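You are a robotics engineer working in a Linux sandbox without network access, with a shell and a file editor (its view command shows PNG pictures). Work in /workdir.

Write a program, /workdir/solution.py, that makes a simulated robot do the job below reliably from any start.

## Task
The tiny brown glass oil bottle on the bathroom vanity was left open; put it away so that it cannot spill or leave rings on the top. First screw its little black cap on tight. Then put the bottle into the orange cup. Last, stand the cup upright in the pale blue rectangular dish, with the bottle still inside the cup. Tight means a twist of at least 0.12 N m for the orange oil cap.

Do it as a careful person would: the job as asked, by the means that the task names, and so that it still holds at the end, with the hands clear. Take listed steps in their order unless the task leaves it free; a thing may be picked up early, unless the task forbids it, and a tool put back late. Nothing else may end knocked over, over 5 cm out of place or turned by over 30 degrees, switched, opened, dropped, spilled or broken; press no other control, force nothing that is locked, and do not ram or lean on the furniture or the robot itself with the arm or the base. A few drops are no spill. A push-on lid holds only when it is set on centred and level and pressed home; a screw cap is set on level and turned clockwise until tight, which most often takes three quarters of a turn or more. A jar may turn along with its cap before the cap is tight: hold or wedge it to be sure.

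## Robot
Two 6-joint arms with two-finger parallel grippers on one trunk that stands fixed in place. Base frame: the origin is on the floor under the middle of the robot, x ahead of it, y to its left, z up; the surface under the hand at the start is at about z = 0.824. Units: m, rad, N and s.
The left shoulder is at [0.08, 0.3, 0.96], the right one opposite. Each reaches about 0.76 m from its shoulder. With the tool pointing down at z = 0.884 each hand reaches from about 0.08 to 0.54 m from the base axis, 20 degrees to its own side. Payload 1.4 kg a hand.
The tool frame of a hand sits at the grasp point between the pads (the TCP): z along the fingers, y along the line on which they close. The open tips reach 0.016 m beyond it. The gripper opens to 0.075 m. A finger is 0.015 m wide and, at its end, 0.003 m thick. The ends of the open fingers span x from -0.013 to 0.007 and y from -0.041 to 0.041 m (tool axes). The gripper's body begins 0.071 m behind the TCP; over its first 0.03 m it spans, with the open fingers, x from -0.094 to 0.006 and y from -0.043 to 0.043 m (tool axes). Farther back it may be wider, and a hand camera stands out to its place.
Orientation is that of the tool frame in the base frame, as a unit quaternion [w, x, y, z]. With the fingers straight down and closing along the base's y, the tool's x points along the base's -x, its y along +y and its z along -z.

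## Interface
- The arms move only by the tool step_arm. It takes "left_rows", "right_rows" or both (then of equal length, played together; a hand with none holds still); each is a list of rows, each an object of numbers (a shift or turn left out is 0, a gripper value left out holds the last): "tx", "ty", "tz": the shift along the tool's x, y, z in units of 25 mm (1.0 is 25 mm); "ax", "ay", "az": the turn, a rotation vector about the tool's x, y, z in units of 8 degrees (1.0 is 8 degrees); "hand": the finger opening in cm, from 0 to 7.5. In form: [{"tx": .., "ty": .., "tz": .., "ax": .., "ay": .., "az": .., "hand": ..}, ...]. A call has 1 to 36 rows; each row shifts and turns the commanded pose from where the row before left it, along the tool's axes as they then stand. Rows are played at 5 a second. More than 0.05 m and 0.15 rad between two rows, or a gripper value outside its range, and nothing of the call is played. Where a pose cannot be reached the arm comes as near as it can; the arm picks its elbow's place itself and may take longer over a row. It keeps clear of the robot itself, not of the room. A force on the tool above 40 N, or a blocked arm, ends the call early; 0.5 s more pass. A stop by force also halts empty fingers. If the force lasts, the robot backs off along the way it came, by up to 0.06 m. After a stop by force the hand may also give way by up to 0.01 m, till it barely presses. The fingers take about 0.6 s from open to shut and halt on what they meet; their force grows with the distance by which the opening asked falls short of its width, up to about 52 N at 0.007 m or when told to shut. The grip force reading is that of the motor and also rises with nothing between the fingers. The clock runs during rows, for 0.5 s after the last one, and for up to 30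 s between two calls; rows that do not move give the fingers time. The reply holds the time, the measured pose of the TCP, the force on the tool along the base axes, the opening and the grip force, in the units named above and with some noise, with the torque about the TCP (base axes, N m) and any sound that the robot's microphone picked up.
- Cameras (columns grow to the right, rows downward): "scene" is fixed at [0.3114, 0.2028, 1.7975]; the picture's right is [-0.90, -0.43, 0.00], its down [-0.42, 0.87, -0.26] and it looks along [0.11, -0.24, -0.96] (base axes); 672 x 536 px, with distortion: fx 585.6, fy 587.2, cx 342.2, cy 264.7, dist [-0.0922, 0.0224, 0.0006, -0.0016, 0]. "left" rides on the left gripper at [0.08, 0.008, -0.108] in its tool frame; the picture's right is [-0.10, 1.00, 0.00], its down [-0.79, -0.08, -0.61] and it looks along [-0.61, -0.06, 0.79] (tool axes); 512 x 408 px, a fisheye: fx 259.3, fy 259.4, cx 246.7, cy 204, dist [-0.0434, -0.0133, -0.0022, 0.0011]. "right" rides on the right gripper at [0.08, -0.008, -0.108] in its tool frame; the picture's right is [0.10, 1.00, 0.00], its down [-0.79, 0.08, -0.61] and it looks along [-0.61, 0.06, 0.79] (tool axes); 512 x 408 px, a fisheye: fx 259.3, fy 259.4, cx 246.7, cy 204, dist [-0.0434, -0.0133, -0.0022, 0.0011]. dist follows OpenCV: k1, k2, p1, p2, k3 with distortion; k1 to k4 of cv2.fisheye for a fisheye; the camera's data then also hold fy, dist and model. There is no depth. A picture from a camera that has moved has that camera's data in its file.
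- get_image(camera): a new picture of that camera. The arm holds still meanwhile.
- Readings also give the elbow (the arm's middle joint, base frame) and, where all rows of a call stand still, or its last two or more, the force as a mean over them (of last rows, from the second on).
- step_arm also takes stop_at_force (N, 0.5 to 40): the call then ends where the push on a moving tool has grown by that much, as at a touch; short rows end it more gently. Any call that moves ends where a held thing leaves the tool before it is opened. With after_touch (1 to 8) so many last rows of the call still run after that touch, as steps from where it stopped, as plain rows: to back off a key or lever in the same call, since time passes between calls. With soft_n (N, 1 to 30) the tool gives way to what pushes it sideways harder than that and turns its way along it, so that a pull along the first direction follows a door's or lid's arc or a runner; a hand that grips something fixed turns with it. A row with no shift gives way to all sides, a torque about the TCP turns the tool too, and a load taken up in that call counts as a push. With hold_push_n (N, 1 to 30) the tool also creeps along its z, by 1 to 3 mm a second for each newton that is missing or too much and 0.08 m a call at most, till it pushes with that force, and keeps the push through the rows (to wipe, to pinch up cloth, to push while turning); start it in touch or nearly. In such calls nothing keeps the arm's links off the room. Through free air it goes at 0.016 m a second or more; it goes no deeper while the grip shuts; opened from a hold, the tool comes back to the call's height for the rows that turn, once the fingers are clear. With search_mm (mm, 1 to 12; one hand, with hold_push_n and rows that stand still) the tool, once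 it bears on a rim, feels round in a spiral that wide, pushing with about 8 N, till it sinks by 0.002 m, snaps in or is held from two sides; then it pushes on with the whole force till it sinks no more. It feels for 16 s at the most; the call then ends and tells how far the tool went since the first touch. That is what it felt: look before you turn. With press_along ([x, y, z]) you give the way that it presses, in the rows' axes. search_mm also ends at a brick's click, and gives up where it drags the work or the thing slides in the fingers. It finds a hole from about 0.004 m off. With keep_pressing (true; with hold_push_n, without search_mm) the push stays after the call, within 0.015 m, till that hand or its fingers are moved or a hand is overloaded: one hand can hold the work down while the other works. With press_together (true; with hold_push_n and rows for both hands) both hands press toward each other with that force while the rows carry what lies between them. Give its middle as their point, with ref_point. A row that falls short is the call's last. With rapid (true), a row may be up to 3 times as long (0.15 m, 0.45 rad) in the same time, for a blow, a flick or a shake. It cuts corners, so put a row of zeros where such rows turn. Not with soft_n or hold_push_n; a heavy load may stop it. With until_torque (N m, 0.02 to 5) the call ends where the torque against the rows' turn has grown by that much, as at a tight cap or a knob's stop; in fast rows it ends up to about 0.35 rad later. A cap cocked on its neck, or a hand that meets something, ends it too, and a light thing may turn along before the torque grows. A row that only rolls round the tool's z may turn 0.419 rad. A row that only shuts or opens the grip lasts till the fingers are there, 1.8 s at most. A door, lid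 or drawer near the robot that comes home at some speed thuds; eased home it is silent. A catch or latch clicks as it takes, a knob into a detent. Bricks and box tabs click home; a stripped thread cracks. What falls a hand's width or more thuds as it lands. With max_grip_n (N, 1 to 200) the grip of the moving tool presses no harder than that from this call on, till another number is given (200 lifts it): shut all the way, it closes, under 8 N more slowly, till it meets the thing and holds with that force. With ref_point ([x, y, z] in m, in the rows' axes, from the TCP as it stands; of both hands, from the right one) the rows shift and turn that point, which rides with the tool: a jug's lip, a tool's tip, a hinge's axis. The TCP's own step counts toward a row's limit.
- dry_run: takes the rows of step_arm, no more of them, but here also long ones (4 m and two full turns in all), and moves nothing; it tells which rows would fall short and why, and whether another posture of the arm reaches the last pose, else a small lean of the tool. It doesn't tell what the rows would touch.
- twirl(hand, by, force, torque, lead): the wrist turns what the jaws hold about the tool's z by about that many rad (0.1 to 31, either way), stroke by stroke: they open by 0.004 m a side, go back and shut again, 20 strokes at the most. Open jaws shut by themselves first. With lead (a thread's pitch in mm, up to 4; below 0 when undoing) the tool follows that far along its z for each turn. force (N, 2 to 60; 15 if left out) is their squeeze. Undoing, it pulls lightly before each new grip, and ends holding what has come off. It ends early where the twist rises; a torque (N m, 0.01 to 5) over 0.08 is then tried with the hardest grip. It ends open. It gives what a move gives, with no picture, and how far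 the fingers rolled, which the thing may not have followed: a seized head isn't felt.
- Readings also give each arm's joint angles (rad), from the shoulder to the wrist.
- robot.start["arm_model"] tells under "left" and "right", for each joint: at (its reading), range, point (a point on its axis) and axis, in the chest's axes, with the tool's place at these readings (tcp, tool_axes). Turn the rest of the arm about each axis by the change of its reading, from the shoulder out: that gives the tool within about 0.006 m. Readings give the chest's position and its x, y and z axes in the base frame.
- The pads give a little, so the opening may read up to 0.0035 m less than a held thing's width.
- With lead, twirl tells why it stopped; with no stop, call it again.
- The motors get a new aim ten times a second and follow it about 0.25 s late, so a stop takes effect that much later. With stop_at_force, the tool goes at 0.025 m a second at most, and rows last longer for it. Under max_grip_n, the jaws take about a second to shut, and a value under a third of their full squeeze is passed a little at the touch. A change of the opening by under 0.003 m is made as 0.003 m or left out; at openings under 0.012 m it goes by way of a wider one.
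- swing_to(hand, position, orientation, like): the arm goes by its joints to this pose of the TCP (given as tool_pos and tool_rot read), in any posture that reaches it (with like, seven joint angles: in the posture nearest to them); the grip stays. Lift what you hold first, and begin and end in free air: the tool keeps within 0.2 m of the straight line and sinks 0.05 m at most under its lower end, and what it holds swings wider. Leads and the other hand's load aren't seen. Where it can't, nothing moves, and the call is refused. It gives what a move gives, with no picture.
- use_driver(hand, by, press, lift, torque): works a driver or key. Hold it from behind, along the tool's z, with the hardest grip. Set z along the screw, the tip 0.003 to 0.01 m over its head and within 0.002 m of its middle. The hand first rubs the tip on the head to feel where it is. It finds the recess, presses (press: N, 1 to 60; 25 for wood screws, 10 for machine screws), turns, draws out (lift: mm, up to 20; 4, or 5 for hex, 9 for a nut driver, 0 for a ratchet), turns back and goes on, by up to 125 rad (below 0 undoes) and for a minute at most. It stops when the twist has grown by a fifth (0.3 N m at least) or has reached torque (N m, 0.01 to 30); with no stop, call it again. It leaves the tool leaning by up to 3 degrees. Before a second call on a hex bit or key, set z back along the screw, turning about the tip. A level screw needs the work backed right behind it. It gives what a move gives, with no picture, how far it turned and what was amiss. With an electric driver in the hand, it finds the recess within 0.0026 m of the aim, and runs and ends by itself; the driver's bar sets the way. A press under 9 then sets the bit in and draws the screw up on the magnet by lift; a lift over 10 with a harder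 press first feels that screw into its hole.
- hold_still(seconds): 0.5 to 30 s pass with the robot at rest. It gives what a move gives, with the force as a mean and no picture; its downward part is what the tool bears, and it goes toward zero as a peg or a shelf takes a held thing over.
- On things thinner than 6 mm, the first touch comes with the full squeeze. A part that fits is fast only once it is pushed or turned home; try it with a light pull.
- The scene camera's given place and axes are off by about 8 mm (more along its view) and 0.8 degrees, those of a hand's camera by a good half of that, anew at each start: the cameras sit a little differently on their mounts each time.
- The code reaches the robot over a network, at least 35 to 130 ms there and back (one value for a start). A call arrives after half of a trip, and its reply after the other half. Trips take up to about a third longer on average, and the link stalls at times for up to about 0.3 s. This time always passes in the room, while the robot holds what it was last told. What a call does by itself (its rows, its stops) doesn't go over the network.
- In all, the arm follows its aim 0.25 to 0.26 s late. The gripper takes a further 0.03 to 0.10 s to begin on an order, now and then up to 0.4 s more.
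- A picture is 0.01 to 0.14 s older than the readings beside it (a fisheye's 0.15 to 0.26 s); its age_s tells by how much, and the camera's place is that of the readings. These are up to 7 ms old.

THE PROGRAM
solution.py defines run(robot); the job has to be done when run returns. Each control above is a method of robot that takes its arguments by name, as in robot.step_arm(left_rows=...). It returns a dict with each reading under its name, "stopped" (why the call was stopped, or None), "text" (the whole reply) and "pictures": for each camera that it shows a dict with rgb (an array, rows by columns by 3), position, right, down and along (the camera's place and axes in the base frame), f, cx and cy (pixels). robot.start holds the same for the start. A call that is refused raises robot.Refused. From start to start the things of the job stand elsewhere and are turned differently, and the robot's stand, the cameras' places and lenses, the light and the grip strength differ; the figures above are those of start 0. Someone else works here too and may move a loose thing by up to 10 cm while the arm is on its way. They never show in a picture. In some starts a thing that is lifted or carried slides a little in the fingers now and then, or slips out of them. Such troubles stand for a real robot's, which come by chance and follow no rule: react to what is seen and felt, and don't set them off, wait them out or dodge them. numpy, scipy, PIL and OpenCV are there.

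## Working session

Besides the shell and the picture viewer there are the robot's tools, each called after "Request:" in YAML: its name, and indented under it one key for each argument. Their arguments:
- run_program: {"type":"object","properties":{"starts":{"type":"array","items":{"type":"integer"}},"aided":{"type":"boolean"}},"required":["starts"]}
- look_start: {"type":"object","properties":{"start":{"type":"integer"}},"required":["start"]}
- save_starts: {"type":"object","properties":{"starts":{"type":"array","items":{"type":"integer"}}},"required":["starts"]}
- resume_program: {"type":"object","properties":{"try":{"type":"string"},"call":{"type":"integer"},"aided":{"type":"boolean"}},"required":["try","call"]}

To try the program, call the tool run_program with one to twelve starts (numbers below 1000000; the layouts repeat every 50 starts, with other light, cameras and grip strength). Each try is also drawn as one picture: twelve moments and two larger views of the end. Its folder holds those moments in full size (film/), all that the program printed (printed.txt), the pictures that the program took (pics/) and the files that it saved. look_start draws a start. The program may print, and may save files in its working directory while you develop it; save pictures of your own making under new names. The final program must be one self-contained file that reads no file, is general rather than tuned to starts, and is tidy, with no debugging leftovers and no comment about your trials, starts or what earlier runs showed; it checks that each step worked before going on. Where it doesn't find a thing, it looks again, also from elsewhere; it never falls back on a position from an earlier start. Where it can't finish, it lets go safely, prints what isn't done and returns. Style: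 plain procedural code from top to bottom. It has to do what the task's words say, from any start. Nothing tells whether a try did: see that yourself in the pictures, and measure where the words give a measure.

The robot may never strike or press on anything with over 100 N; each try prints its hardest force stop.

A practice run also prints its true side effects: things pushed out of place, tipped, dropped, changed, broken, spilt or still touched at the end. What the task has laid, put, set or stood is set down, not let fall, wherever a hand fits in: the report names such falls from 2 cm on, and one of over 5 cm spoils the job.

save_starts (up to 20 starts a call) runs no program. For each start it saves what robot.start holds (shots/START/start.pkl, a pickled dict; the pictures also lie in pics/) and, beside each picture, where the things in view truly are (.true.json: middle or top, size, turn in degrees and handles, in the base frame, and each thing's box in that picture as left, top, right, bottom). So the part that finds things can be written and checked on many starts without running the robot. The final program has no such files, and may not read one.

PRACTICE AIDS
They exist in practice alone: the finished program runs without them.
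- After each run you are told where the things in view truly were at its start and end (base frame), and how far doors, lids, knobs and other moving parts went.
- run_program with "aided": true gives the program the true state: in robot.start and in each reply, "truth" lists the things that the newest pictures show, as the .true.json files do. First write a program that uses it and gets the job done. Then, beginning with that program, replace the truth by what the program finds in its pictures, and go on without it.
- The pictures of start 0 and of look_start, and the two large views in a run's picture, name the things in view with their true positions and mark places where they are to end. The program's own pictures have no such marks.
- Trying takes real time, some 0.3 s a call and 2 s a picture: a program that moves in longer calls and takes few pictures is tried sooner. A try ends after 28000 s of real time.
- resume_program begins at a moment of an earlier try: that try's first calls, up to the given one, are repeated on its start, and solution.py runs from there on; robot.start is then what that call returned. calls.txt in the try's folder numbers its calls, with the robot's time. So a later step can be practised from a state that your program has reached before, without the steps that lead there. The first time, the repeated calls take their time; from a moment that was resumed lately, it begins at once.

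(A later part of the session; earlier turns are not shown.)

View /workdir/m_slips.png

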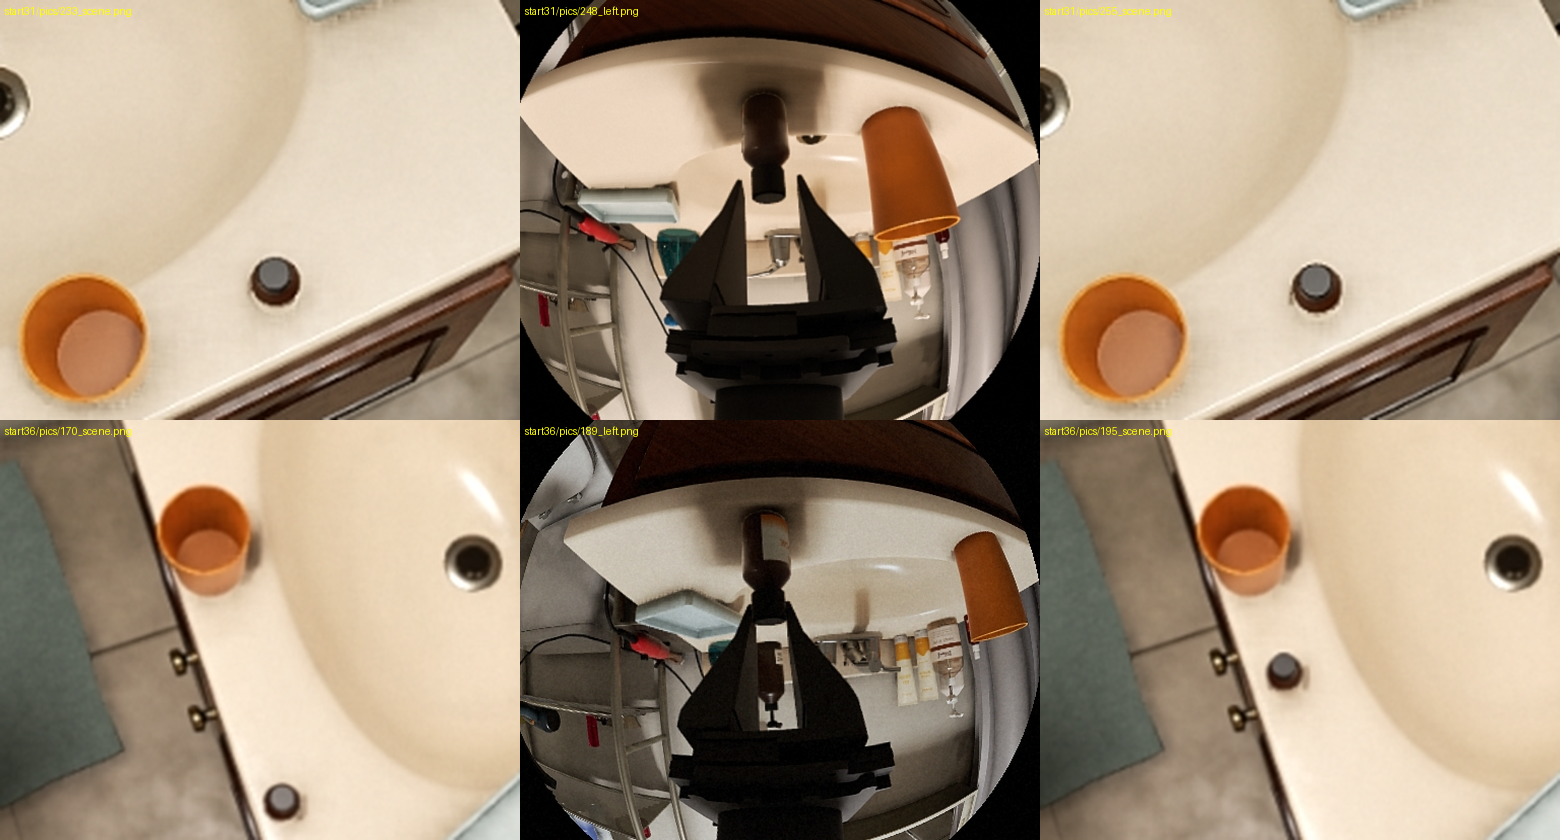

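Request:
run_program:
  starts: [42,43,44,45,46,47,48,49]

```text
start 42: the program ran to its end; ended at 770 s after 369 calls; force stops 0; side effects: orange oil/cap on the floor; orange oil broken; picture: runs/033_start42/film.png
truly, at the start (base frame, m): orange oil bottle middle [0.435, -0.06, 0.858], turned 51.0 degrees; orange cup middle [0.507, 0.028, 0.872], turned 114.0 degrees; soap dish middle [0.471, -0.235, 0.839], turned 119.0 degrees; curling iron middle [0.508, -0.426, 0.843], turned -45.0 degrees; hair dryer cord middle [0.432, -0.472, 0.927]; coil hair tie middle [0.401, -0.465, 0.974], turned 35.0 degrees; curling iron clamp middle [0.542, -0.46, 0.861], turned to -0.0 degrees (shut 0.0, open 20.0); curling iron cord middle [0.525, -0.377, 0.719]; water spray trigger middle [0.607, -0.345, 0.96], turned to -0.0 degrees (shut 0.0, open 22.0); glass ring dish middle [0.453, -0.516, 0.985], turned -45.0 degrees; fuchsia lipstick middle [0.378, -0.52, 0.995], turned -45.0 degrees; water spray bottle middle [0.636, -0.362, 0.917], turned -120.0 degrees; fuchsia lipstick cap middle [0.378, -0.52, 1.02], turned -45.0 degrees; coil hair tie middle [0.393, -0.566, 0.974], turned -5.0 degrees; orange oil cap middle [0.643, 0.134, 0.837], turned -45.0 degrees; toilet flush lever middle [0.439, -0.553, 0.728], turned to -0.0 degrees (shut 0.0, open 32.0)
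truly, at the end (base frame, m): orange oil bottle middle [13.523, -1.037, -59.999], turned 141.0 degrees; orange cup middle [0.539, 0.043, 0.872], turned 129.0 degrees; soap dish middle [0.471, -0.235, 0.839], turned 119.0 degrees; coil hair tie middle [0.401, -0.465, 0.974], turned 35.0 degrees; curling iron switch middle [0.465, -0.383, 0.866], slid to 0.0 (shut 0.0, open 0.012); hair dryer cord middle [0.432, -0.472, 0.927]; fuchsia lipstick middle [0.378, -0.52, 0.995], turned -45.0 degrees; fuchsia lipstick cap middle [0.378, -0.52, 1.02], turned -45.0 degrees; glass ring dish middle [0.453, -0.516, 0.985], turned -45.0 degrees; coil hair tie middle [0.393, -0.566, 0.974], turned -5.0 degrees; curling iron middle [0.508, -0.426, 0.843], turned -45.0 degrees; curling iron clamp middle [0.542, -0.46, 0.861], turned to -0.0 degrees (shut 0.0, open 20.0); water spray trigger middle [0.607, -0.345, 0.96], turned to -0.0 degrees (shut 0.0, open 22.0); black claw clip middle [0.444, -0.606, 0.989], turned -30.0 degrees; coil hair tie middle [0.503, -0.574, 0.974], turned -45.0 degrees; black claw clip jaw middle [0.433, -0.625, 0.985], turned to -0.0 degrees (shut 0.0, open 45.0)
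truly, parts that move: curling iron clamp turns from 0 (shut) to 20 (open) degrees: -0 at the start, -0 to -0 on the way, -0 at the end; water spray trigger turns from 0 (shut) to 22 (open) degrees: -0 at the start, -0 to -0 on the way, -0 at the end; toilet flush lever turns from 0 (shut) to 32 (open) degrees: -0 at the start, -0 to -0 on the way, -0 at the end; curling iron switch slides from 0 (shut) to 12 (open) mm: 0 at the start, 0 to 0 on the way, 0 at the end; sink stopper slides from 0 (shut) to 6 (open) mm: 0 at the start, 0 to 0 on the way, 0 at the end; beard wash pump slides from 0 (shut) to 14 (open) mm: -0 at the start, -0 to -0 on the way, -0 at the end; cold sink handle turns from 0 (shut) to 70 (open) degrees: 0 at the start, 0 to 0 on the way, 0 at the end; hot sink handle turns from 0 (shut) to 70 (open) degrees: 0 at the start, 0 to 0 on the way, 0 at the end
trouble: the left hand was stopped while lifting
trouble: something has been moved
trouble: the bottle does not stand
trouble: the bottle does not stand
trouble: the bottle lies out of reach
trouble: the bottle lies out of reach
trouble: the bottle lies out of reach
trouble: the bottle lies out of reach
trouble: the bottle lies out of reach
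trouble: the bottle lies out of reach
not done: bottle in cup, cup in dish

start 43: the program ran to its end; ended at 402 s after 213 calls; force stops 0; side effects: none; picture: runs/033_start43/film.png
truly, at the start (base frame, m): orange oil bottle middle [0.439, 0.057, 0.858], turned 18.0 degrees; orange cup middle [0.558, 0.155, 0.872], turned -140.0 degrees; soap dish middle [0.463, -0.163, 0.839], turned 130.0 degrees; curling iron middle [0.508, -0.355, 0.843], turned -45.0 degrees; hair dryer cord middle [0.432, -0.401, 0.927]; coil hair tie middle [0.401, -0.394, 0.974], turned 35.0 degrees; curling iron clamp middle [0.542, -0.389, 0.861], turned to -0.0 degrees (shut 0.0, open 20.0); curling iron cord middle [0.525, -0.306, 0.719]; water spray trigger middle [0.607, -0.275, 0.96], turned to -0.0 degrees (shut 0.0, open 22.0); fuchsia lipstick middle [0.378, -0.449, 0.995], turned -45.0 degrees; glass ring dish middle [0.453, -0.445, 0.985], turned -45.0 degrees; water spray bottle middle [0.636, -0.291, 0.917], turned -120.0 degrees; fuchsia lipstick cap middle [0.378, -0.449, 1.02], turned -45.0 degrees; orange oil cap middle [0.643, 0.205, 0.837], turned -45.0 degrees; coil hair tie middle [0.393, -0.495, 0.974], turned -5.0 degrees; toilet flush lever middle [0.439, -0.482, 0.728], turned to -0.0 degrees (shut 0.0, open 32.0)
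truly, at the end (base frame, m): orange oil bottle middle [0.468, -0.17, 0.867], turned 2.0 degrees; orange cup middle [0.463, -0.165, 0.877], turned -173.0 degrees; soap dish middle [0.463, -0.163, 0.839], turned 130.0 degrees; coil hair tie middle [0.401, -0.394, 0.974], turned 35.0 degrees; fuchsia lipstick middle [0.378, -0.449, 0.995], turned -45.0 degrees; fuchsia lipstick cap middle [0.378, -0.449, 1.02], turned -45.0 degrees; hair dryer cord middle [0.432, -0.401, 0.927]; curling iron switch middle [0.465, -0.312, 0.866], slid to 0.0 (shut 0.0, open 0.012); coil hair tie middle [0.393, -0.495, 0.974], turned -5.0 degrees; glass ring dish middle [0.453, -0.445, 0.985], turned -45.0 degrees; orange oil cap middle [0.468, -0.17, 0.896], turned -82.0 degrees; curling iron middle [0.508, -0.355, 0.843], turned -45.0 degrees; black claw clip middle [0.444, -0.535, 0.989], turned -30.0 degrees; black claw clip jaw middle [0.433, -0.554, 0.985], turned to -0.0 degrees (shut 0.0, open 45.0); coil hair tie middle [0.503, -0.503, 0.974], turned -45.0 degrees; curling iron clamp middle [0.542, -0.389, 0.861], turned to -0.0 degrees (shut 0.0, open 20.0)
truly, parts that move: curling iron clamp turns from 0 (shut) to 20 (open) degrees: -0 at the start, -0 to -0 on the way, -0 at the end; water spray trigger turns from 0 (shut) to 22 (open) degrees: -0 at the start, -0 to -0 on the way, -0 at the end; toilet flush lever turns from 0 (shut) to 32 (open) degrees: -0 at the start, -0 to -0 on the way, -0 at the end; black claw clip jaw turns from 0 (shut) to 45 (open) degrees: -0 at the start, -0 to -0 on the way, -0 at the end; curling iron switch slides from 0 (shut) to 12 (open) mm: 0 at the start, 0 to 0 on the way, 0 at the end; sink stopper slides from 0 (shut) to 6 (open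) mm: 0 at the start, 0 to 0 on the way, 0 at the end; beard wash pump slides from 0 (shut) to 14 (open) mm: -0 at the start, -0 to -0 on the way, -0 at the end; cold sink handle turns from 0 (shut) to 70 (open) degrees: 0 at the start, 0 to 0 on the way, 0 at the end
done: the capped bottle stands in the cup, and the cup in the dish

start 44: the program ran to its end; ended at 473 s after 251 calls; force stops 0; side effects: none; picture: runs/033_start44/film.png
truly, at the start (base frame, m): orange oil bottle middle [0.351, -0.039, 0.858], turned 89.0 degrees; orange cup middle [0.52, 0.092, 0.872], turned 43.0 degrees; soap dish middle [0.463, -0.226, 0.839], turned 114.0 degrees; curling iron switch middle [0.429, -0.347, 0.866], slid to 0.0 (shut 0.0, open 0.012); curling iron middle [0.473, -0.391, 0.843], turned -45.0 degrees; water spray trigger middle [0.572, -0.31, 0.96], turned to -0.0 degrees (shut 0.0, open 22.0); hair dryer cord middle [0.397, -0.437, 0.927]; coil hair tie middle [0.366, -0.429, 0.974], turned 35.0 degrees; curling iron cord middle [0.489, -0.341, 0.719]; curling iron clamp middle [0.506, -0.424, 0.861], turned to -0.0 degrees (shut 0.0, open 20.0); water spray bottle middle [0.601, -0.327, 0.917], turned -120.0 degrees; orange oil cap middle [0.608, 0.17, 0.837], turned -45.0 degrees; glass ring dish middle [0.417, -0.481, 0.985], turned -45.0 degrees; fuchsia lipstick middle [0.343, -0.484, 0.995], turned -45.0 degrees; fuchsia lipstick cap middle [0.343, -0.484, 1.02], turned -45.0 degrees; beard wash bottle middle [0.681, -0.295, 0.899], turned -155.0 degrees
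truly, at the end (base frame, m): orange oil bottle middle [0.461, -0.229, 0.867], turned 82.0 degrees; orange cup middle [0.459, -0.224, 0.877], turned 13.0 degrees; soap dish middle [0.463, -0.226, 0.839], turned 114.0 degrees; coil hair tie middle [0.366, -0.429, 0.974], turned 35.0 degrees; hair dryer cord middle [0.397, -0.437, 0.927]; curling iron switch middle [0.429, -0.347, 0.866], slid to 0.0 (shut 0.0, open 0.012); fuchsia lipstick middle [0.343, -0.484, 0.995], turned -45.0 degrees; fuchsia lipstick cap middle [0.343, -0.484, 1.02], turned -45.0 degrees; orange oil cap middle [0.461, -0.229, 0.896], turned -134.0 degrees; glass ring dish middle [0.417, -0.481, 0.985], turned -45.0 degrees; coil hair tie middle [0.358, -0.53, 0.974], turned -5.0 degrees; curling iron middle [0.473, -0.391, 0.843], turned -45.0 degrees; curling iron clamp middle [0.506, -0.424, 0.861], turned to -0.0 degrees (shut 0.0, open 20.0); water spray trigger middle [0.572, -0.31, 0.96], turned to -0.0 degrees (shut 0.0, open 22.0); black claw clip middle [0.409, -0.57, 0.989], turned -30.0 degrees; coil hair tie middle [0.468, -0.539, 0.974], turned -45.0 degrees
truly, parts that move: curling iron switch slides from 0 (shut) to 12 (open) mm: 0 at the start, 0 to 0 on the way, 0 at the end; water spray trigger turns from 0 (shut) to 22 (open) degrees: -0 at the start, -0 to -0 on the way, -0 at the end; curling iron clamp turns from 0 (shut) to 20 (open) degrees: -0 at the start, -0 to -0 on the way, -0 at the end; beard wash pump slides from 0 (shut) to 14 (open) mm: -0 at the start, -0 to -0 on the way, -0 at the end; black claw clip jaw turns from 0 (shut) to 45 (open) degrees: -0 at the start, -0 to -0 on the way, -0 at the end; sink stopper slides from 0 (shut) to 6 (open) mm: 0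 at the start, 0 to 0 on the way, 0 at the end; cold sink handle turns from 0 (shut) to 70 (open) degrees: 0 at the start, 0 to 0 on the way, 0 at the end; face mist spray button slides from 0 (shut) to 5 (open) mm: -0 at the start, -0 to -0 on the way, -0 at the end
done: the capped bottle stands in the cup, and the cup in the dish

start 45: the program ran to its end; ended at 471 s after 251 calls; force stops 0; side effects: none; picture: runs/033_start45/film.png
truly, at the start (base frame, m): orange oil bottle middle [0.479, 0.03, 0.858], turned 149.0 degrees; orange cup middle [0.54, 0.135, 0.872], turned 30.0 degrees; soap dish middle [0.46, -0.205, 0.839], turned -45.0 degrees; curling iron switch middle [0.429, -0.347, 0.866], slid to 0.0 (shut 0.0, open 0.012); curling iron middle [0.473, -0.391, 0.843], turned -45.0 degrees; water spray trigger middle [0.572, -0.31, 0.96], turned to -0.0 degrees (shut 0.0, open 22.0); hair dryer cord middle [0.397, -0.437, 0.927]; coil hair tie middle [0.366, -0.429, 0.974], turned 35.0 degrees; curling iron cord middle [0.489, -0.341, 0.719]; curling iron clamp middle [0.506, -0.424, 0.861], turned to -0.0 degrees (shut 0.0, open 20.0); water spray bottle middle [0.601, -0.327, 0.917], turned -120.0 degrees; orange oil cap middle [0.608, 0.17, 0.837], turned -45.0 degrees; glass ring dish middle [0.417, -0.481, 0.985], turned -45.0 degrees; beard wash bottle middle [0.681, -0.295, 0.899], turned -155.0 degrees; beard wash pump middle [0.678, -0.288, 0.997], slid to -0.0 (shut 0.0, open 0.014); toilet flush lever middle [0.404, -0.518, 0.728], turned to -0.0 degrees (shut 0.0, open 32.0)
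truly, at the end (base frame, m): orange oil bottle middle [0.468, -0.21, 0.867], turned 136.0 degrees; orange cup middle [0.465, -0.208, 0.877], turned 1.0 degrees; soap dish middle [0.46, -0.205, 0.839], turned -45.0 degrees; coil hair tie middle [0.366, -0.429, 0.974], turned 35.0 degrees; fuchsia lipstick middle [0.343, -0.484, 0.995], turned -45.0 degrees; hair dryer cord middle [0.397, -0.437, 0.927]; fuchsia lipstick cap middle [0.343, -0.484, 1.02], turned -45.0 degrees; curling iron switch middle [0.429, -0.347, 0.866], slid to 0.0 (shut 0.0, open 0.012); orange oil cap middle [0.468, -0.21, 0.896], turned -69.0 degrees; glass ring dish middle [0.417, -0.481, 0.985], turned -45.0 degrees; coil hair tie middle [0.358, -0.53, 0.974], turned -5.0 degrees; curling iron middle [0.473, -0.391, 0.843], turned -45.0 degrees; curling iron clamp middle [0.506, -0.424, 0.861], turned to -0.0 degrees (shut 0.0, open 20.0); black claw clip middle [0.409, -0.57, 0.989], turned -30.0 degrees; water spray trigger middle [0.572, -0.31, 0.96], turned to -0.0 degrees (shut 0.0, open 22.0); coil hair tie middle [0.468, -0.539, 0.974], turned -45.0 degrees
truly, parts that move: curling iron switch slides from 0 (shut) to 12 (open) mm: 0 at the start, 0 to 0 on the way, 0 at the end; water spray trigger turns from 0 (shut) to 22 (open) degrees: -0 at the start, -0 to -0 on the way, -0 at the end; curling iron clamp turns from 0 (shut) to 20 (open) degrees: -0 at the start, -0 to -0 on the way, -0 at the end; beard wash pump slides from 0 (shut) to 14 (open) mm: -0 at the start, -0 to -0 on the way, -0 at the end; toilet flush lever turns from 0 (shut) to 32 (open) degrees: -0 at the start, -0 to -0 on the way, -0 at the end; sink stopper slides from 0 (shut) to 6 (open) mm: 0 at the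 start, 0 to 0 on the way, 0 at the end; face mist spray button slides from 0 (shut) to 5 (open) mm: -0 at the start, -0 to -0 on the way, -0 at the end; black claw clip jaw turns from 0 (shut) to 45 (open) degrees: -0 at the start, -0 to -0 on the way, -0 at the end
done: the capped bottle stands in the cup, and the cup in the dish

start 46: the program ran to its end; ended at 426 s after 223 calls; force stops 0; side effects: none; picture: runs/033_start46/film.png
truly, at the start (base frame, m): orange oil bottle middle [0.479, 0.076, 0.858], turned 120.0 degrees; orange cup middle [0.559, 0.155, 0.872], turned -67.0 degrees; soap dish middle [0.451, -0.139, 0.839], turned 127.0 degrees; curling iron middle [0.508, -0.355, 0.843], turned -45.0 degrees; hair dryer cord middle [0.432, -0.401, 0.927]; coil hair tie middle [0.401, -0.394, 0.974], turned 35.0 degrees; curling iron clamp middle [0.542, -0.389, 0.861], turned to -0.0 degrees (shut 0.0, open 20.0); curling iron cord middle [0.525, -0.306, 0.719]; water spray trigger middle [0.607, -0.275, 0.96], turned to -0.0 degrees (shut 0.0, open 22.0); fuchsia lipstick middle [0.378, -0.449, 0.995], turned -45.0 degrees; glass ring dish middle [0.453, -0.445, 0.985], turned -45.0 degrees; water spray bottle middle [0.636, -0.291, 0.917], turned -120.0 degrees; fuchsia lipstick cap middle [0.378, -0.449, 1.02], turned -45.0 degrees; orange oil cap middle [0.643, 0.205, 0.837], turned -45.0 degrees; coil hair tie middle [0.393, -0.495, 0.974], turned -5.0 degrees; toilet flush lever middle [0.439, -0.482, 0.728], turned to -0.0 degrees (shut 0.0, open 32.0)
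truly, at the end (base frame, m): orange oil bottle middle [0.46, -0.147, 0.867], turned 100.0 degrees; orange cup middle [0.454, -0.14, 0.877], turned -99.0 degrees; soap dish middle [0.451, -0.139, 0.839], turned 127.0 degrees; coil hair tie middle [0.401, -0.394, 0.974], turned 35.0 degrees; fuchsia lipstick middle [0.378, -0.449, 0.995], turned -45.0 degrees; fuchsia lipstick cap middle [0.378, -0.449, 1.02], turned -45.0 degrees; hair dryer cord middle [0.432, -0.401, 0.927]; curling iron switch middle [0.465, -0.312, 0.866], slid to 0.0 (shut 0.0, open 0.012); coil hair tie middle [0.393, -0.495, 0.974], turned -5.0 degrees; glass ring dish middle [0.453, -0.445, 0.985], turned -45.0 degrees; orange oil cap middle [0.46, -0.147, 0.896], turned -87.0 degrees; curling iron middle [0.508, -0.355, 0.843], turned -45.0 degrees; black claw clip middle [0.444, -0.535, 0.989], turned -30.0 degrees; black claw clip jaw middle [0.433, -0.554, 0.985], turned to -0.0 degrees (shut 0.0, open 45.0); hair dryer switch middle [0.2, -0.615, 1.021], slid to 0.0 (shut 0.0, open 0.018); coil hair tie middle [0.503, -0.503, 0.974], turned -45.0 degrees
truly, parts that move: curling iron clamp turns from 0 (shut) to 20 (open) degrees: -0 at the start, -0 to -0 on the way, -0 at the end; water spray trigger turns from 0 (shut) to 22 (open) degrees: -0 at the start, -0 to -0 on the way, -0 at the end; toilet flush lever turns from 0 (shut) to 32 (open) degrees: -0 at the start, -0 to -0 on the way, -0 at the end; curling iron switch slides from 0 (shut) to 12 (open) mm: 0 at the start, 0 to 0 on the way, 0 at the end; sink stopper slides from 0 (shut) to 6 (open) mm: 0 at the start, 0 to 0 on the way, 0 at the end; black claw clip jaw turns from 0 (shut) to 45 (open) degrees: -0 at the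 start, -0 to -0 on the way, -0 at the end; cold sink handle turns from 0 (shut) to 70 (open) degrees: 0 at the start, 0 to 0 on the way, 0 at the end; beard wash pump slides from 0 (shut) to 14 (open) mm: -0 at the start, -0 to -0 on the way, -0 at the end
done: the capped bottle stands in the cup, and the cup in the dish

start 47: the program ran to its end; ended at 487 s after 251 calls; force stops 0; side effects: none; picture: runs/033_start47/film.png
truly, at the start (base frame, m): orange oil bottle middle [0.425, -0.028, 0.858], turned 169.0 degrees; orange cup middle [0.522, 0.106, 0.872], turned -148.0 degrees; soap dish middle [0.462, -0.155, 0.839], turned 140.0 degrees; curling iron middle [0.508, -0.355, 0.843], turned -45.0 degrees; hair dryer cord middle [0.432, -0.401, 0.927]; coil hair tie middle [0.401, -0.394, 0.974], turned 35.0 degrees; curling iron clamp middle [0.542, -0.389, 0.861], turned to -0.0 degrees (shut 0.0, open 20.0); curling iron cord middle [0.525, -0.306, 0.719]; water spray trigger middle [0.607, -0.275, 0.96], turned to -0.0 degrees (shut 0.0, open 22.0); fuchsia lipstick middle [0.378, -0.449, 0.995], turned -45.0 degrees; glass ring dish middle [0.453, -0.445, 0.985], turned -45.0 degrees; water spray bottle middle [0.636, -0.291, 0.917], turned -120.0 degrees; fuchsia lipstick cap middle [0.378, -0.449, 1.02], turned -45.0 degrees; orange oil cap middle [0.643, 0.205, 0.837], turned -45.0 degrees; coil hair tie middle [0.393, -0.495, 0.974], turned -5.0 degrees; toilet flush lever middle [0.439, -0.482, 0.728], turned to -0.0 degrees (shut 0.0, open 32.0)
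truly, at the end (base frame, m): orange oil bottle middle [0.468, -0.162, 0.867], turned 169.0 degrees; orange cup middle [0.463, -0.158, 0.877], turned -171.0 degrees; soap dish middle [0.462, -0.155, 0.839], turned 140.0 degrees; coil hair tie middle [0.401, -0.394, 0.974], turned 35.0 degrees; fuchsia lipstick middle [0.378, -0.449, 0.995], turned -45.0 degrees; fuchsia lipstick cap middle [0.378, -0.449, 1.02], turned -45.0 degrees; hair dryer cord middle [0.432, -0.401, 0.927]; curling iron switch middle [0.465, -0.312, 0.866], slid to 0.0 (shut 0.0, open 0.012); coil hair tie middle [0.393, -0.495, 0.974], turned -5.0 degrees; glass ring dish middle [0.453, -0.445, 0.985], turned -45.0 degrees; orange oil cap middle [0.468, -0.162, 0.896], turned -133.0 degrees; curling iron middle [0.508, -0.355, 0.843], turned -45.0 degrees; black claw clip middle [0.444, -0.535, 0.989], turned -30.0 degrees; black claw clip jaw middle [0.433, -0.554, 0.985], turned to -0.0 degrees (shut 0.0, open 45.0); curling iron clamp middle [0.542, -0.389, 0.861], turned to -0.0 degrees (shut 0.0, open 20.0); coil hair tie middle [0.503, -0.503, 0.974], turned -45.0 degrees
truly, parts that move: curling iron clamp turns from 0 (shut) to 20 (open) degrees: -0 at the start, -0 to -0 on the way, -0 at the end; water spray trigger turns from 0 (shut) to 22 (open) degrees: -0 at the start, -0 to -0 on the way, -0 at the end; toilet flush lever turns from 0 (shut) to 32 (open) degrees: -0 at the start, -0 to -0 on the way, -0 at the end; black claw clip jaw turns from 0 (shut) to 45 (open) degrees: -0 at the start, -0 to -0 on the way, -0 at the end; curling iron switch slides from 0 (shut) to 12 (open) mm: 0 at the start, 0 to 0 on the way, 0 at the end; beard wash pump slides from 0 (shut)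 to 14 (open) mm: -0 at the start, -0 to -0 on the way, -0 at the end; sink stopper slides from 0 (shut) to 6 (open) mm: 0 at the start, 0 to 0 on the way, 0 at the end; cold sink handle turns from 0 (shut) to 70 (open) degrees: 0 at the start, 0 to 0 on the way, 0 at the end
done: the capped bottle stands in the cup, and the cup in the dish

start 48: the program ran to its end; ended at 431 s after 218 calls; force stops 0; side effects: none; picture: runs/033_start48/film.png
truly, at the start (base frame, m): orange oil bottle middle [0.479, 0.066, 0.858], turned -180.0 degrees; orange cup middle [0.576, 0.167, 0.872], turned 35.0 degrees; soap dish middle [0.458, -0.132, 0.839], turned -38.0 degrees; curling iron middle [0.508, -0.355, 0.843], turned -45.0 degrees; hair dryer cord middle [0.432, -0.401, 0.927]; coil hair tie middle [0.401, -0.394, 0.974], turned 35.0 degrees; curling iron clamp middle [0.542, -0.389, 0.861], turned to -0.0 degrees (shut 0.0, open 20.0); curling iron cord middle [0.525, -0.306, 0.719]; water spray trigger middle [0.607, -0.275, 0.96], turned to -0.0 degrees (shut 0.0, open 22.0); fuchsia lipstick middle [0.378, -0.449, 0.995], turned -45.0 degrees; glass ring dish middle [0.453, -0.445, 0.985], turned -45.0 degrees; water spray bottle middle [0.636, -0.291, 0.917], turned -120.0 degrees; fuchsia lipstick cap middle [0.378, -0.449, 1.02], turned -45.0 degrees; orange oil cap middle [0.643, 0.205, 0.837], turned -45.0 degrees; coil hair tie middle [0.393, -0.495, 0.974], turned -5.0 degrees; toilet flush lever middle [0.439, -0.482, 0.728], turned to -0.0 degrees (shut 0.0, open 32.0)
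truly, at the end (base frame, m): orange oil bottle middle [0.473, -0.139, 0.867], turned 155.0 degrees; orange cup middle [0.466, -0.133, 0.877], turned 3.0 degrees; soap dish middle [0.458, -0.132, 0.839], turned -38.0 degrees; coil hair tie middle [0.401, -0.394, 0.974], turned 35.0 degrees; fuchsia lipstick middle [0.378, -0.449, 0.995], turned -45.0 degrees; fuchsia lipstick cap middle [0.378, -0.449, 1.02], turned -45.0 degrees; hair dryer cord middle [0.432, -0.401, 0.927]; coil hair tie middle [0.393, -0.495, 0.974], turned -5.0 degrees; curling iron switch middle [0.465, -0.312, 0.866], slid to 0.0 (shut 0.0, open 0.012); glass ring dish middle [0.453, -0.445, 0.985], turned -45.0 degrees; orange oil cap middle [0.473, -0.139, 0.896], turned -89.0 degrees; curling iron middle [0.508, -0.355, 0.843], turned -45.0 degrees; black claw clip middle [0.444, -0.535, 0.989], turned -30.0 degrees; hair dryer switch middle [0.2, -0.615, 1.021], slid to 0.0 (shut 0.0, open 0.018); black claw clip jaw middle [0.433, -0.554, 0.985], turned to -0.0 degrees (shut 0.0, open 45.0); coil hair tie middle [0.503, -0.503, 0.974], turned -45.0 degrees
truly, parts that move: curling iron clamp turns from 0 (shut) to 20 (open) degrees: -0 at the start, -0 to -0 on the way, -0 at the end; water spray trigger turns from 0 (shut) to 22 (open) degrees: -0 at the start, -0 to -0 on the way, -0 at the end; toilet flush lever turns from 0 (shut) to 32 (open) degrees: -0 at the start, -0 to -0 on the way, -0 at the end; curling iron switch slides from 0 (shut) to 12 (open) mm: 0 at the start, 0 to 0 on the way, 0 at the end; sink stopper slides from 0 (shut) to 6 (open) mm: 0 at the start, 0 to 0 on the way, 0 at the end; black claw clip jaw turns from 0 (shut) to 45 (open) degrees: -0 at the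 start, -0 to -0 on the way, -0 at the end; cold sink handle turns from 0 (shut) to 70 (open) degrees: 0 at the start, 0 to 0 on the way, 0 at the end; beard wash pump slides from 0 (shut) to 14 (open) mm: -0 at the start, -0 to -0 on the way, -0 at the end
done: the capped bottle stands in the cup, and the cup in the dish

start 49: the program ran to its end; ended at 441 s after 229 calls; force stops 0; side effects: none; picture: runs/033_start49/film.png
truly, at the start (base frame, m): orange oil bottle middle [0.402, -0.014, 0.858], turned -170.0 degrees; orange cup middle [0.466, 0.047, 0.872], turned 5.0 degrees; soap dish middle [0.446, -0.207, 0.839], turned -42.0 degrees; curling iron switch middle [0.429, -0.347, 0.866], slid to 0.0 (shut 0.0, open 0.012); curling iron middle [0.473, -0.391, 0.843], turned -45.0 degrees; water spray trigger middle [0.572, -0.31, 0.96], turned to -0.0 degrees (shut 0.0, open 22.0); hair dryer cord middle [0.397, -0.437, 0.927]; coil hair tie middle [0.366, -0.429, 0.974], turned 35.0 degrees; curling iron cord middle [0.489, -0.341, 0.719]; curling iron clamp middle [0.506, -0.424, 0.861], turned to -0.0 degrees (shut 0.0, open 20.0); water spray bottle middle [0.601, -0.327, 0.917], turned -120.0 degrees; orange oil cap middle [0.608, 0.17, 0.837], turned -45.0 degrees; glass ring dish middle [0.417, -0.481, 0.985], turned -45.0 degrees; beard wash bottle middle [0.681, -0.295, 0.899], turned -155.0 degrees; beard wash pump middle [0.678, -0.288, 0.997], slid to -0.0 (shut 0.0, open 0.014); toilet flush lever middle [0.404, -0.518, 0.728], turned to -0.0 degrees (shut 0.0, open 32.0)
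truly, at the end (base frame, m): orange oil bottle middle [0.454, -0.215, 0.867], turned 174.0 degrees; orange cup middle [0.451, -0.21, 0.877], turned -23.0 degrees; soap dish middle [0.446, -0.207, 0.839], turned -42.0 degrees; coil hair tie middle [0.366, -0.429, 0.974], turned 35.0 degrees; fuchsia lipstick middle [0.343, -0.484, 0.995], turned -45.0 degrees; hair dryer cord middle [0.397, -0.437, 0.927]; fuchsia lipstick cap middle [0.343, -0.484, 1.02], turned -45.0 degrees; curling iron switch middle [0.429, -0.347, 0.866], slid to 0.0 (shut 0.0, open 0.012); orange oil cap middle [0.454, -0.215, 0.896], turned -149.0 degrees; glass ring dish middle [0.417, -0.481, 0.985], turned -45.0 degrees; coil hair tie middle [0.358, -0.53, 0.974], turned -5.0 degrees; curling iron middle [0.473, -0.391, 0.843], turned -45.0 degrees; curling iron clamp middle [0.506, -0.424, 0.861], turned to -0.0 degrees (shut 0.0, open 20.0); black claw clip middle [0.409, -0.57, 0.989], turned -30.0 degrees; water spray trigger middle [0.572, -0.31, 0.96], turned to -0.0 degrees (shut 0.0, open 22.0); coil hair tie middle [0.468, -0.539, 0.974], turned -45.0 degrees
truly, parts that move: curling iron switch slides from 0 (shut) to 12 (open) mm: 0 at the start, 0 to 0 on the way, 0 at the end; water spray trigger turns from 0 (shut) to 22 (open) degrees: -0 at the start, -0 to -0 on the way, -0 at the end; curling iron clamp turns from 0 (shut) to 20 (open) degrees: -0 at the start, -0 to -0 on the way, -0 at the end; beard wash pump slides from 0 (shut) to 14 (open) mm: -0 at the start, -0 to -0 on the way, -0 at the end; toilet flush lever turns from 0 (shut) to 32 (open) degrees: -0 at the start, -0 to -0 on the way, -0 at the end; sink stopper slides from 0 (shut) to 6 (open) mm: 0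 at the start, 0 to 0 on the way, 0 at the end; black claw clip jaw turns from 0 (shut) to 45 (open) degrees: -0 at the start, -0 to -0 on the way, -0 at the end; cold sink handle turns from 0 (shut) to 70 (open) degrees: 0 at the start, 0 to 0 on the way, 0 at the end
done: the capped bottle stands in the cup, and the cup in the dish
```

```bash
cd /workdir && cat src/d_look.py src/e_job.py
```

```text
# ---------------------------------------------------------------- looking

def look(camera):
    """Corrects the belief by a new picture and seeks what is missing.

    Gives the things that it shows in their places, and those that it shows to have been moved.
    """
    if camera in HANDS:
        come_to_rest(camera)
    view = take_view(camera)
    found, moved = study(view), set()
    for name in ("cup", "bottle", "cap"):
        if name in S["loose"] and not found.get(name) and (name in found or name not in S["known"]):
            old = place_of(name) if name in S["known"] else None
            S["known"].discard(name)
            pose = find_thing(view, name, old) if name != "cap" or "bottle" in S["known"] else None
            if pose and (old is None or flat_distance(pose[0], old) > 4 * MM):
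                if pose[1][2, 2] > 0.5:
                    stand_at(name, pose[0], 0.03)
                else:
                    lay_at(name, pose)
                found[name] = refine(view, name)
                moved.add(name)
            elif old is not None:
                S["known"].add(name)
    if (camera == "scene" or not S["dish"]) and find_dish(view):
        moved.add("dish")
    return {name for name in found if found[name]}, moved


def refine(view, name):
    """Fits one newly found thing to the picture."""
    x, P, fits = fit_outlines(view, [name], {name: slopes(lambda x: seen_from(view, name, x))}, 8)
    if fits[name][0] < LEAST_FIT[name]:
        S["known"].discard(name)
        return False
    S["x"], S["P"] = x, (P + P.T) / 2
    return True


def view_from(hand, target, swing, tilt, distance):
    """Looks at a point with a hand's camera, from so far round from the line to the shoulder."""
    axes = leaning(bearing(target - shoulder(hand)) + swing * DEG, tilt * DEG)
    sight = axes @ turn([0, -0.4, 0]) @ UP
    for extra in (0, 0.03, 0.06, 0.1):
        pose = target - sight * (distance + extra) - axes @ S["mount"][hand][0], axes
        if reachable(hand, pose) and clearances(hand, pose, opening(hand)).min() > 0.035 and pose[0][2] > TOP + 0.08:
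            travel(hand, pose)
            return look(hand)[0]
    return set()


def park(hand):
    if np.linalg.norm(tool_pose(hand)[0] - parked(hand)[0]) > 0.02:
        travel(hand, parked(hand))


def missing(names):
    return [name for name in names if not (S["dish"] if name == "dish" else name in S["known"])]


def locate(*names):
    """Makes sure that these things are found, looking from above and then along the top with the hands."""
    free = [hand for hand in HANDS if hand not in S["holder"].values()]
    for hand in free:
        park(hand)
    S["known"] -= S["loose"].intersection(names) - look("scene")[0]
    views = [("left", 0.06, 0.45, 0, 25), ("left", 0.06, 0.2, 0, 25), ("right", 0.14, 0.1, 0, 20),
             ("left", 0.06, 0.45, -25, 45), ("left", 0.06, 0.25, 25, 45), ("right", 0.06, 0.2, -20, 45)]
    for hand, deep, along, swing, tilt in views:
        if hand in free and missing(names):
            view_from(hand, apply(S["vanity"], np.array([deep, along, 0.02])), swing, tilt, 0.28)
            park(hand)
    if missing(names):
        raise Trouble("not to be seen on the top: " + ", ".join(missing(names)))


def survey():
    """Finds the things and looks at them from several sides, which also shows how far the arms are off."""
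    for hand in HANDS:
        go(hand, *raised(tool_pose(hand), 0.15), parked(hand))
    find_vanity(take_view("scene"))
    locate("cup", "bottle")
    for hand, views in (("left", [("cup", 0, 25, 0.25), ("bottle", -8, 20, 0.24), ("cup", -15, 50, 0.24)]),
                        ("right", [("bottle", 0, 15, 0.22), ("bottle", -20, 40, 0.24), ("bottle", 8, 45, 0.2)])):
        for name, swing, tilt, distance in views:
            if name in S["known"]:
                view_from(hand, place_of(name) + UP * 0.03, swing, tilt, distance)
        park(hand)
    find_vanity(take_view("scene"))
    S["dish"] = None
    locate("dish")
    S["done"].add("things found")


# ---------------------------------------------------------------- taking and setting down
# A grip: its height on the thing, its depth beyond the TCP, the opening before it, the width it should meet,
# its force, and the heights between which the thing stands out of the fingers.

GRIPS = {
    "cap": {"thing": "cap", "height": 14 * MM, "depth": 8 * MM, "open": 0.034, "width": 0.0182, "force": 35,
            "bare": (-1, 2 * MM)},
    "waist": {"thing": "bottle", "height": 27 * MM, "depth": 5 * MM, "open": 0.054, "width": 0.027, "force": 35,
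              "bare": (44 * MM, 1)},
    "body": {"thing": "bottle", "height": 19 * MM, "depth": 7 * MM, "open": 0.05, "width": 0.027, "force": 50,
             "bare": (44 * MM, 1)},
    "top": {"thing": "bottle", "height": 64 * MM, "depth": 8 * MM, "open": 0.03, "width": 0.0182, "force": 42,
            "bare": (-1, 48 * MM)},
    "swivel": {"thing": "bottle", "height": 60 * MM, "depth": 9 * MM, "open": 0.04, "width": 0.0182, "force": 2,
               "bare": (-1, 48 * MM)},
    "cup": {"thing": "cup", "height": 68 * MM, "depth": 2 * MM, "open": 0.075, "width": 0.064, "force": 12},
}
CAP_TILTS = (30, 35, 40, 45, 50, 55)
WAIST_TILTS = (40, 30, 50, 20)
TOP_TILTS = (25, 30, 35, 40)
CUP_TILTS = (45, 50, 55, 60, 40, 65, 30)
LOW = 0.012


def grip_pose(grip, place, azimuth, tilt):
    return tool_at(place + UP * grip["height"], leaning(azimuth, tilt), grip["depth"])


def place_for(grip):
    """Where a thing is for this grip: one that lies counts as standing under the part that is gripped."""
    return apply(thing_pose(grip["thing"]), UP * grip["height"]) - UP * grip["height"]


def way_in(grip, azimuth):
    """Where the hand looks from before it closes in, and where it stops on the way, from the grip's pose."""
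    if grip is GRIPS["cup"]:
        return [UP * 0.03 - heading(azimuth) * 0.06, UP * 0.008 - heading(azimuth) * 0.035]
    return [UP * 0.07, UP * 0.03] if grip["width"] > 0.02 else [UP * 0.05, UP * 0.018]


def room_for(hand, grip, place, azimuth, tilt, offsets=(), ignore=(), partner=None):
    """The clearance of a grip on a thing at this place, also at these offsets from it; negative if out of reach."""
    poses = [shifted(grip_pose(grip, place, azimuth, tilt), offset) for offset in [0 * UP, *offsets]]
    if not all(reachable(hand, pose) for pose in poses[::-1]):
        return -1.0
    return min(clearances(hand, pose, grip["open"], (grip["thing"], *ignore), partner).min() for pose in poses)


def best_azimuth(hand, grip, place, tilt, lift, ignore=(), least_room=0.008):
    """The best side from which to grip a thing at this place and lift it so far, as merit (-1 if none) and azimuth."""
    radial = bearing(place - shoulder(hand))
    best = (-1.0, radial)
    for swing in sorted(np.arange(-60, 61, 10) * DEG, key=abs):
        cost = 0.008 * abs(swing)
        if 0.025 - cost > best[0]:
            gap = room_for(hand, grip, place, radial + swing, tilt, way_in(grip, radial + swing) + [UP * lift], ignore)
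            if gap > least_room:
                best = max(best, (min(gap, 0.025) - cost, radial + swing))
    return best


def plan_carry(hands, grip, goal, lift, tilts, ignore=()):
    """The hand, tilt and first azimuth that suit both taking a thing and bringing it down at goal, or None.

    If it can be, the goal stays within reach when the thing tips a little in the fingers.
    """
    for slack in np.array([4, 2, 0]) * DEG:
        plans = []
        for hand in hands:
            for rank, tilt in enumerate(np.array(tilts) * DEG):
                merit, azimuth = best_azimuth(hand, grip, place_of(grip["thing"]), tilt, lift)
                for tipped in (slack, 0):
                    if goal is not None and merit > -1:
                        merit = min(merit, best_azimuth(hand, grip, goal, tilt - tipped, lift, ignore)[0])
                if merit > -1:
                    plans.append((merit - 0.001 * rank, hand, tilt, azimuth))
                if merit > 0.02:
                    break
        if plans:
            return max(plans)[1:]
    return None


def take_up(hand, grip):
    """The thing now rides with the hand, whose fingers have drawn it to their middle."""
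    name = grip["thing"]
    S["loose"].discard(name)
    S["grip"][hand], S["taken_from"][name] = grip, place_of(name)
    hand_over(name, hand)
    loosen(name, [0.7 * MM, 4 * MM, 0.7 * MM, 2 * DEG, 1 * DEG, 2 * DEG])
    foot, axes = local_pose(name)
    J = slopes(lambda x: local_pose(name, x))
    lean = np.cross(axes[:, 2], [0, 1, 0]) @ J[3:]
    learn(np.array([J[1] + grip["height"] * lean, lean]),
          -np.array([foot[1] + grip["height"] * axes[1, 2], axes[1, 2]]), [0.3 * MM, 0.4 * DEG])


def allow_sliding(name, by, tipping):
    """Lets the next picture move a held thing along the pads and tip it about the grip."""
    s, foot = S["slot"][name], local_pose(name)[0]
    pivot = UP * S["grip"][S["holder"][name]]["depth"]
    ways = np.array([[by, 0, 0, 0, 0, 0], [0, 0, by, 0, 0, 0],
                     np.r_[np.cross([0, 1, 0], foot - pivot), 0, 1, 0] * tipping])
    S["P"][s, s] += ways.T @ ways


def holds(hand, grip):
    return abs(opening(hand) - grip["width"]) < (0.008 if grip is GRIPS["cup"] else 0.003)


def grasp(hand, grip, azimuth, tilt):
    """Closes in on a thing under the eye of the hand's camera and grips it."""
    name = grip["thing"]
    far, near = way_in(grip, azimuth)
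    set_fingers(hand, grip["open"])
    travel(hand, shifted(grip_pose(grip, place_for(grip), azimuth, tilt), far))
    seen, moved = look(hand)
    if moved or look("scene")[1]:
        raise Trouble("something has been moved")
    if name not in seen:
        S["known"].discard(name)
        raise Trouble(f"the {name} is not where it was")
    for offset, step in ((near, 0.01), (0 * UP, 0.005)):
        pose = shifted(grip_pose(grip, place_for(grip), azimuth, tilt), offset)
        go(hand, pose, step=step)
        settle(hand, pose, 2 * MM, 2)
        if look(hand)[1]:
            go(hand, shifted(pose, far - offset), step=0.008)
            raise Trouble("something has been moved")
    settle(hand, grip_pose(grip, place_for(grip), azimuth, tilt), (2.5 if grip is GRIPS["cup"] else 1.3) * MM, 2)
    set_fingers(hand, 0, grip["force"])
    take_up(hand, grip)
    if not holds(hand, grip):
        raise Trouble(f"the fingers did not close on the {name}")


def bringing(name, place, azimuth, axis=UP):
    """The pose of the hand that holds a thing which puts it on this place, along this axis."""
    foot, axes = thing_pose(name)
    righting = unit(np.cross(axes[:, 2], axis)) * np.arccos(min(1.0, axes[:, 2] @ axis))
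    pose = turned_about(tool_pose(S["holder"][name]), foot, righting)
    swing = (azimuth - azimuth_of(pose) + np.pi) % (2 * np.pi) - np.pi
    return shifted(turned_about(pose, foot, axis * swing), place - foot)


def check_load(hand):
    """Makes sure that the hand still holds its thing, and sees how that now sits in the fingers."""
    grip = S["grip"][hand]
    for by, tipping in ((2 * MM, 1 * DEG), (5 * MM, 6 * DEG)):
        if not holds(hand, grip):
            raise Trouble(f"the {grip['thing']} has slipped out")
        if grip is not GRIPS["cap"]:
            allow_sliding(grip["thing"], by, tipping)
        if grip["thing"] in look(hand)[0] or grip is GRIPS["cap"]:
            break


def pick_up(grip, plan):
    """Grips a thing by this plan. Gives the hand that has it."""
    if not plan:
        raise Trouble(f"no hand can take the {grip['thing']} where it has to go")
    hand, tilt, azimuth = plan
    grasp(hand, grip, azimuth, tilt)
    return hand


def raise_to(hand, lift):
    """Lifts what the hand holds straight up, until its foot is so high over the top."""
    rise = TOP + lift - place_of(S["grip"][hand]["thing"])[2]
    if rise > 0.003 and command(hand, [shifted(S["aim"][hand], UP * rise)], step=0.008):
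        raise Trouble(f"the {hand} hand was stopped while lifting")


def azimuth_for(hand, place, lift, ignore=()):
    """The side from which the hand can bring what it holds upright over this place and down onto it, or None."""
    grip = S["grip"][hand]
    tilt = tilt_of(bringing(grip["thing"], place, azimuth_of(tool_pose(hand))))
    merit, azimuth = best_azimuth(hand, grip, place, tilt + 1 * DEG, lift, ignore, 0.003)
    return azimuth if merit > -1 else None


def carry(hand, place, lift, ignore=()):
    """Carries what the hand holds, upright and so high over the top, to this place."""
    name = S["grip"][hand]["thing"]
    raise_to(hand, lift)
    check_load(hand)
    azimuth = azimuth_for(hand, place, lift, ignore)
    if azimuth is None:
        raise Trouble(f"the {name}, as it sits in the fingers, cannot be brought to its place")
    goal = bringing(name, np.r_[place[:2], TOP + lift], azimuth)
    travel(hand, goal, goal[0][2] - TOP, step=0.012, swing=0.06)
    check_load(hand)


def lower(hand, place):
    """Lowers what the hand holds onto this place until it stands."""
    name, azimuth = S["grip"][hand]["thing"], azimuth_of(tool_pose(hand))
    go(hand, bringing(name, place + UP * 0.008, azimuth), step=0.006)
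    settle(hand, bringing(name, place + UP * 0.006, azimuth), 2 * MM, 2)
    ease(hand, -UP * (place_of(name)[2] - place[2] + 0.003))
    if place_of(name)[2] > place[2] + 0.006:
        raise Trouble(f"the {name} does not come down")


def release(hand, floor=TOP):
    """Opens the fingers on a thing that stands, and draws the hand back."""
    grip, pose = S["grip"].pop(hand), tool_pose(hand)
    place = place_of(grip["thing"])
    set_fingers(hand, grip["open"])
    stand_at(grip["thing"], place, 3 * MM, floor)
    S["loose"].add(grip["thing"])
    go(hand, *[shifted(pose, offset) for offset in way_in(grip, azimuth_of(pose))[::-1]], step=0.008)


def shift_thing(grip, goal, tilts):
    """Stands a thing elsewhere on the top, keeping it just above the top on the way."""
    hand = pick_up(grip, plan_carry(HANDS, grip, goal, LOW, tilts))
    carry(hand, goal, LOW)
    lower(hand, goal)
    release(hand)
    look(hand)
    park(hand)


def front_places(name, depths):
    """Places along the top's front, the nearest to this thing first, and the gap that it would have there."""
    places = apply(S["vanity"], grid(depths, np.arange(0.05, 0.42, 0.02))).reshape(-1, 3)
    return [(place, gaps_to_things(place[None], [name]).min() - radius(name))
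            for place in sorted(places, key=lambda place: flat_distance(place, place_of(name)))]


def set_down(hand, wishes):
    """Lifts what the hand holds clear, and stands it on the first free one of these places or else along the front."""
    name = S["grip"][hand]["thing"]
    load = apply(thing_pose(name), S["shape"][name][0])
    rise = next((rise for rise in np.arange(0, 0.12, 0.004)
                 if gaps_to_things(load + UP * rise, [name]).min() > 0.01), 0.12)
    lift = max(LOW, place_of(name)[2] - TOP + rise)
    for place in wishes + [place for depth in (0.045, 0.03) for place, _ in front_places(name, [depth])]:
        free = abs(place[2] - TOP) < 0.005 and gaps_to_things(place[None], [name]).min() > radius(name) + 0.02
        if free and azimuth_for(hand, place, lift) is not None:
            carry(hand, place, lift)
            lower(hand, place)
            break
    else:
        command(hand, [shifted(read_pose(hand), UP * (TOP - load[:, 2].min()))], step=0.005)
    release(hand)


def move_cup(plan):
    """Stands the cup on a place along the front, with room round it, that lets this plan be made."""
    here = place_of("cup")
    places = sorted(front_places("cup", [0.045]),
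                    key=lambda entry: 0.1 * flat_distance(entry[0], here) - min(entry[1], 0.065))
    for place, gap in places:
        if gap > 0.012 and flat_distance(place, here) > 0.015:
            value("cup")[:2] = place[:2]
            helps = plan() is not None
            value("cup")[:2] = here[:2]
            if helps and plan_carry(HANDS, GRIPS["cup"], place, LOW, CUP_TILTS):
                return shift_thing(GRIPS["cup"], place, CUP_TILTS)
    raise Trouble("there is no better place for the cup")
```

```bash
cd /workdir && cmp solution.py final_v1.py && echo "final_v1 in place"; cat runs/033_start42/printed.txt; ls runs/033_start42/pics | grep png | tr '\n' ' ' | cut -c400-; echo; ls runs/033_start42/film
```

```text
final_v1 in place
trouble: the left hand was stopped while lifting
trouble: something has been moved
trouble: the bottle does not stand
trouble: the bottle does not stand
trouble: the bottle lies out of reach
trouble: the bottle lies out of reach
trouble: the bottle lies out of reach
trouble: the bottle lies out of reach
trouble: the bottle lies out of reach
trouble: the bottle lies out of reach
not done: bottle in cup, cup in dish
 109_left.png 116_left.png 120_left.png 123_left.png 219_scene.png 220_scene.png 221_scene.png 225_left.png 226_scene.png 231_left.png 235_left.png 243_scene.png 244_scene.png 245_scene.png 249_right.png 250_scene.png 255_right.png 259_right.png 268_right.png 271_left.png 277_right.png 280_scene.png 284_left.png 286_scene.png 287_scene.png 288_scene.png 292_right.png 293_scene.png 297_right.png 301_right.png 308_right.png 312_left.png 318_right.png 320_scene.png 321_scene.png 322_scene.png 323_scene.png 327_right.png 328_scene.png 332_right.png 336_right.png 345_right.png 348_left.png 354_right.png 356_scene.png 360_left.png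 362_scene.png 363_scene.png 364_scene.png 367_left.png 369_scene.png 370_scene.png 371_scene.png 375_left.png 377_scene.png 378_scene.png 379_scene.png 383_left.png 385_scene.png 386_scene.png 387_scene.png 391_left.png 393_scene.png 394_scene.png 395_scene.png 399_left.png 401_scene.png 402_scene.png 403_scene.png 407_left.png 

00_0s.png
01_59s.png
02_170s.png
03_355s.png
04_452s.png
05_541s.png
06_600s.png
07_691s.png
08_708s.png
09_724s.png
10_755s.png
11_770s.png
```

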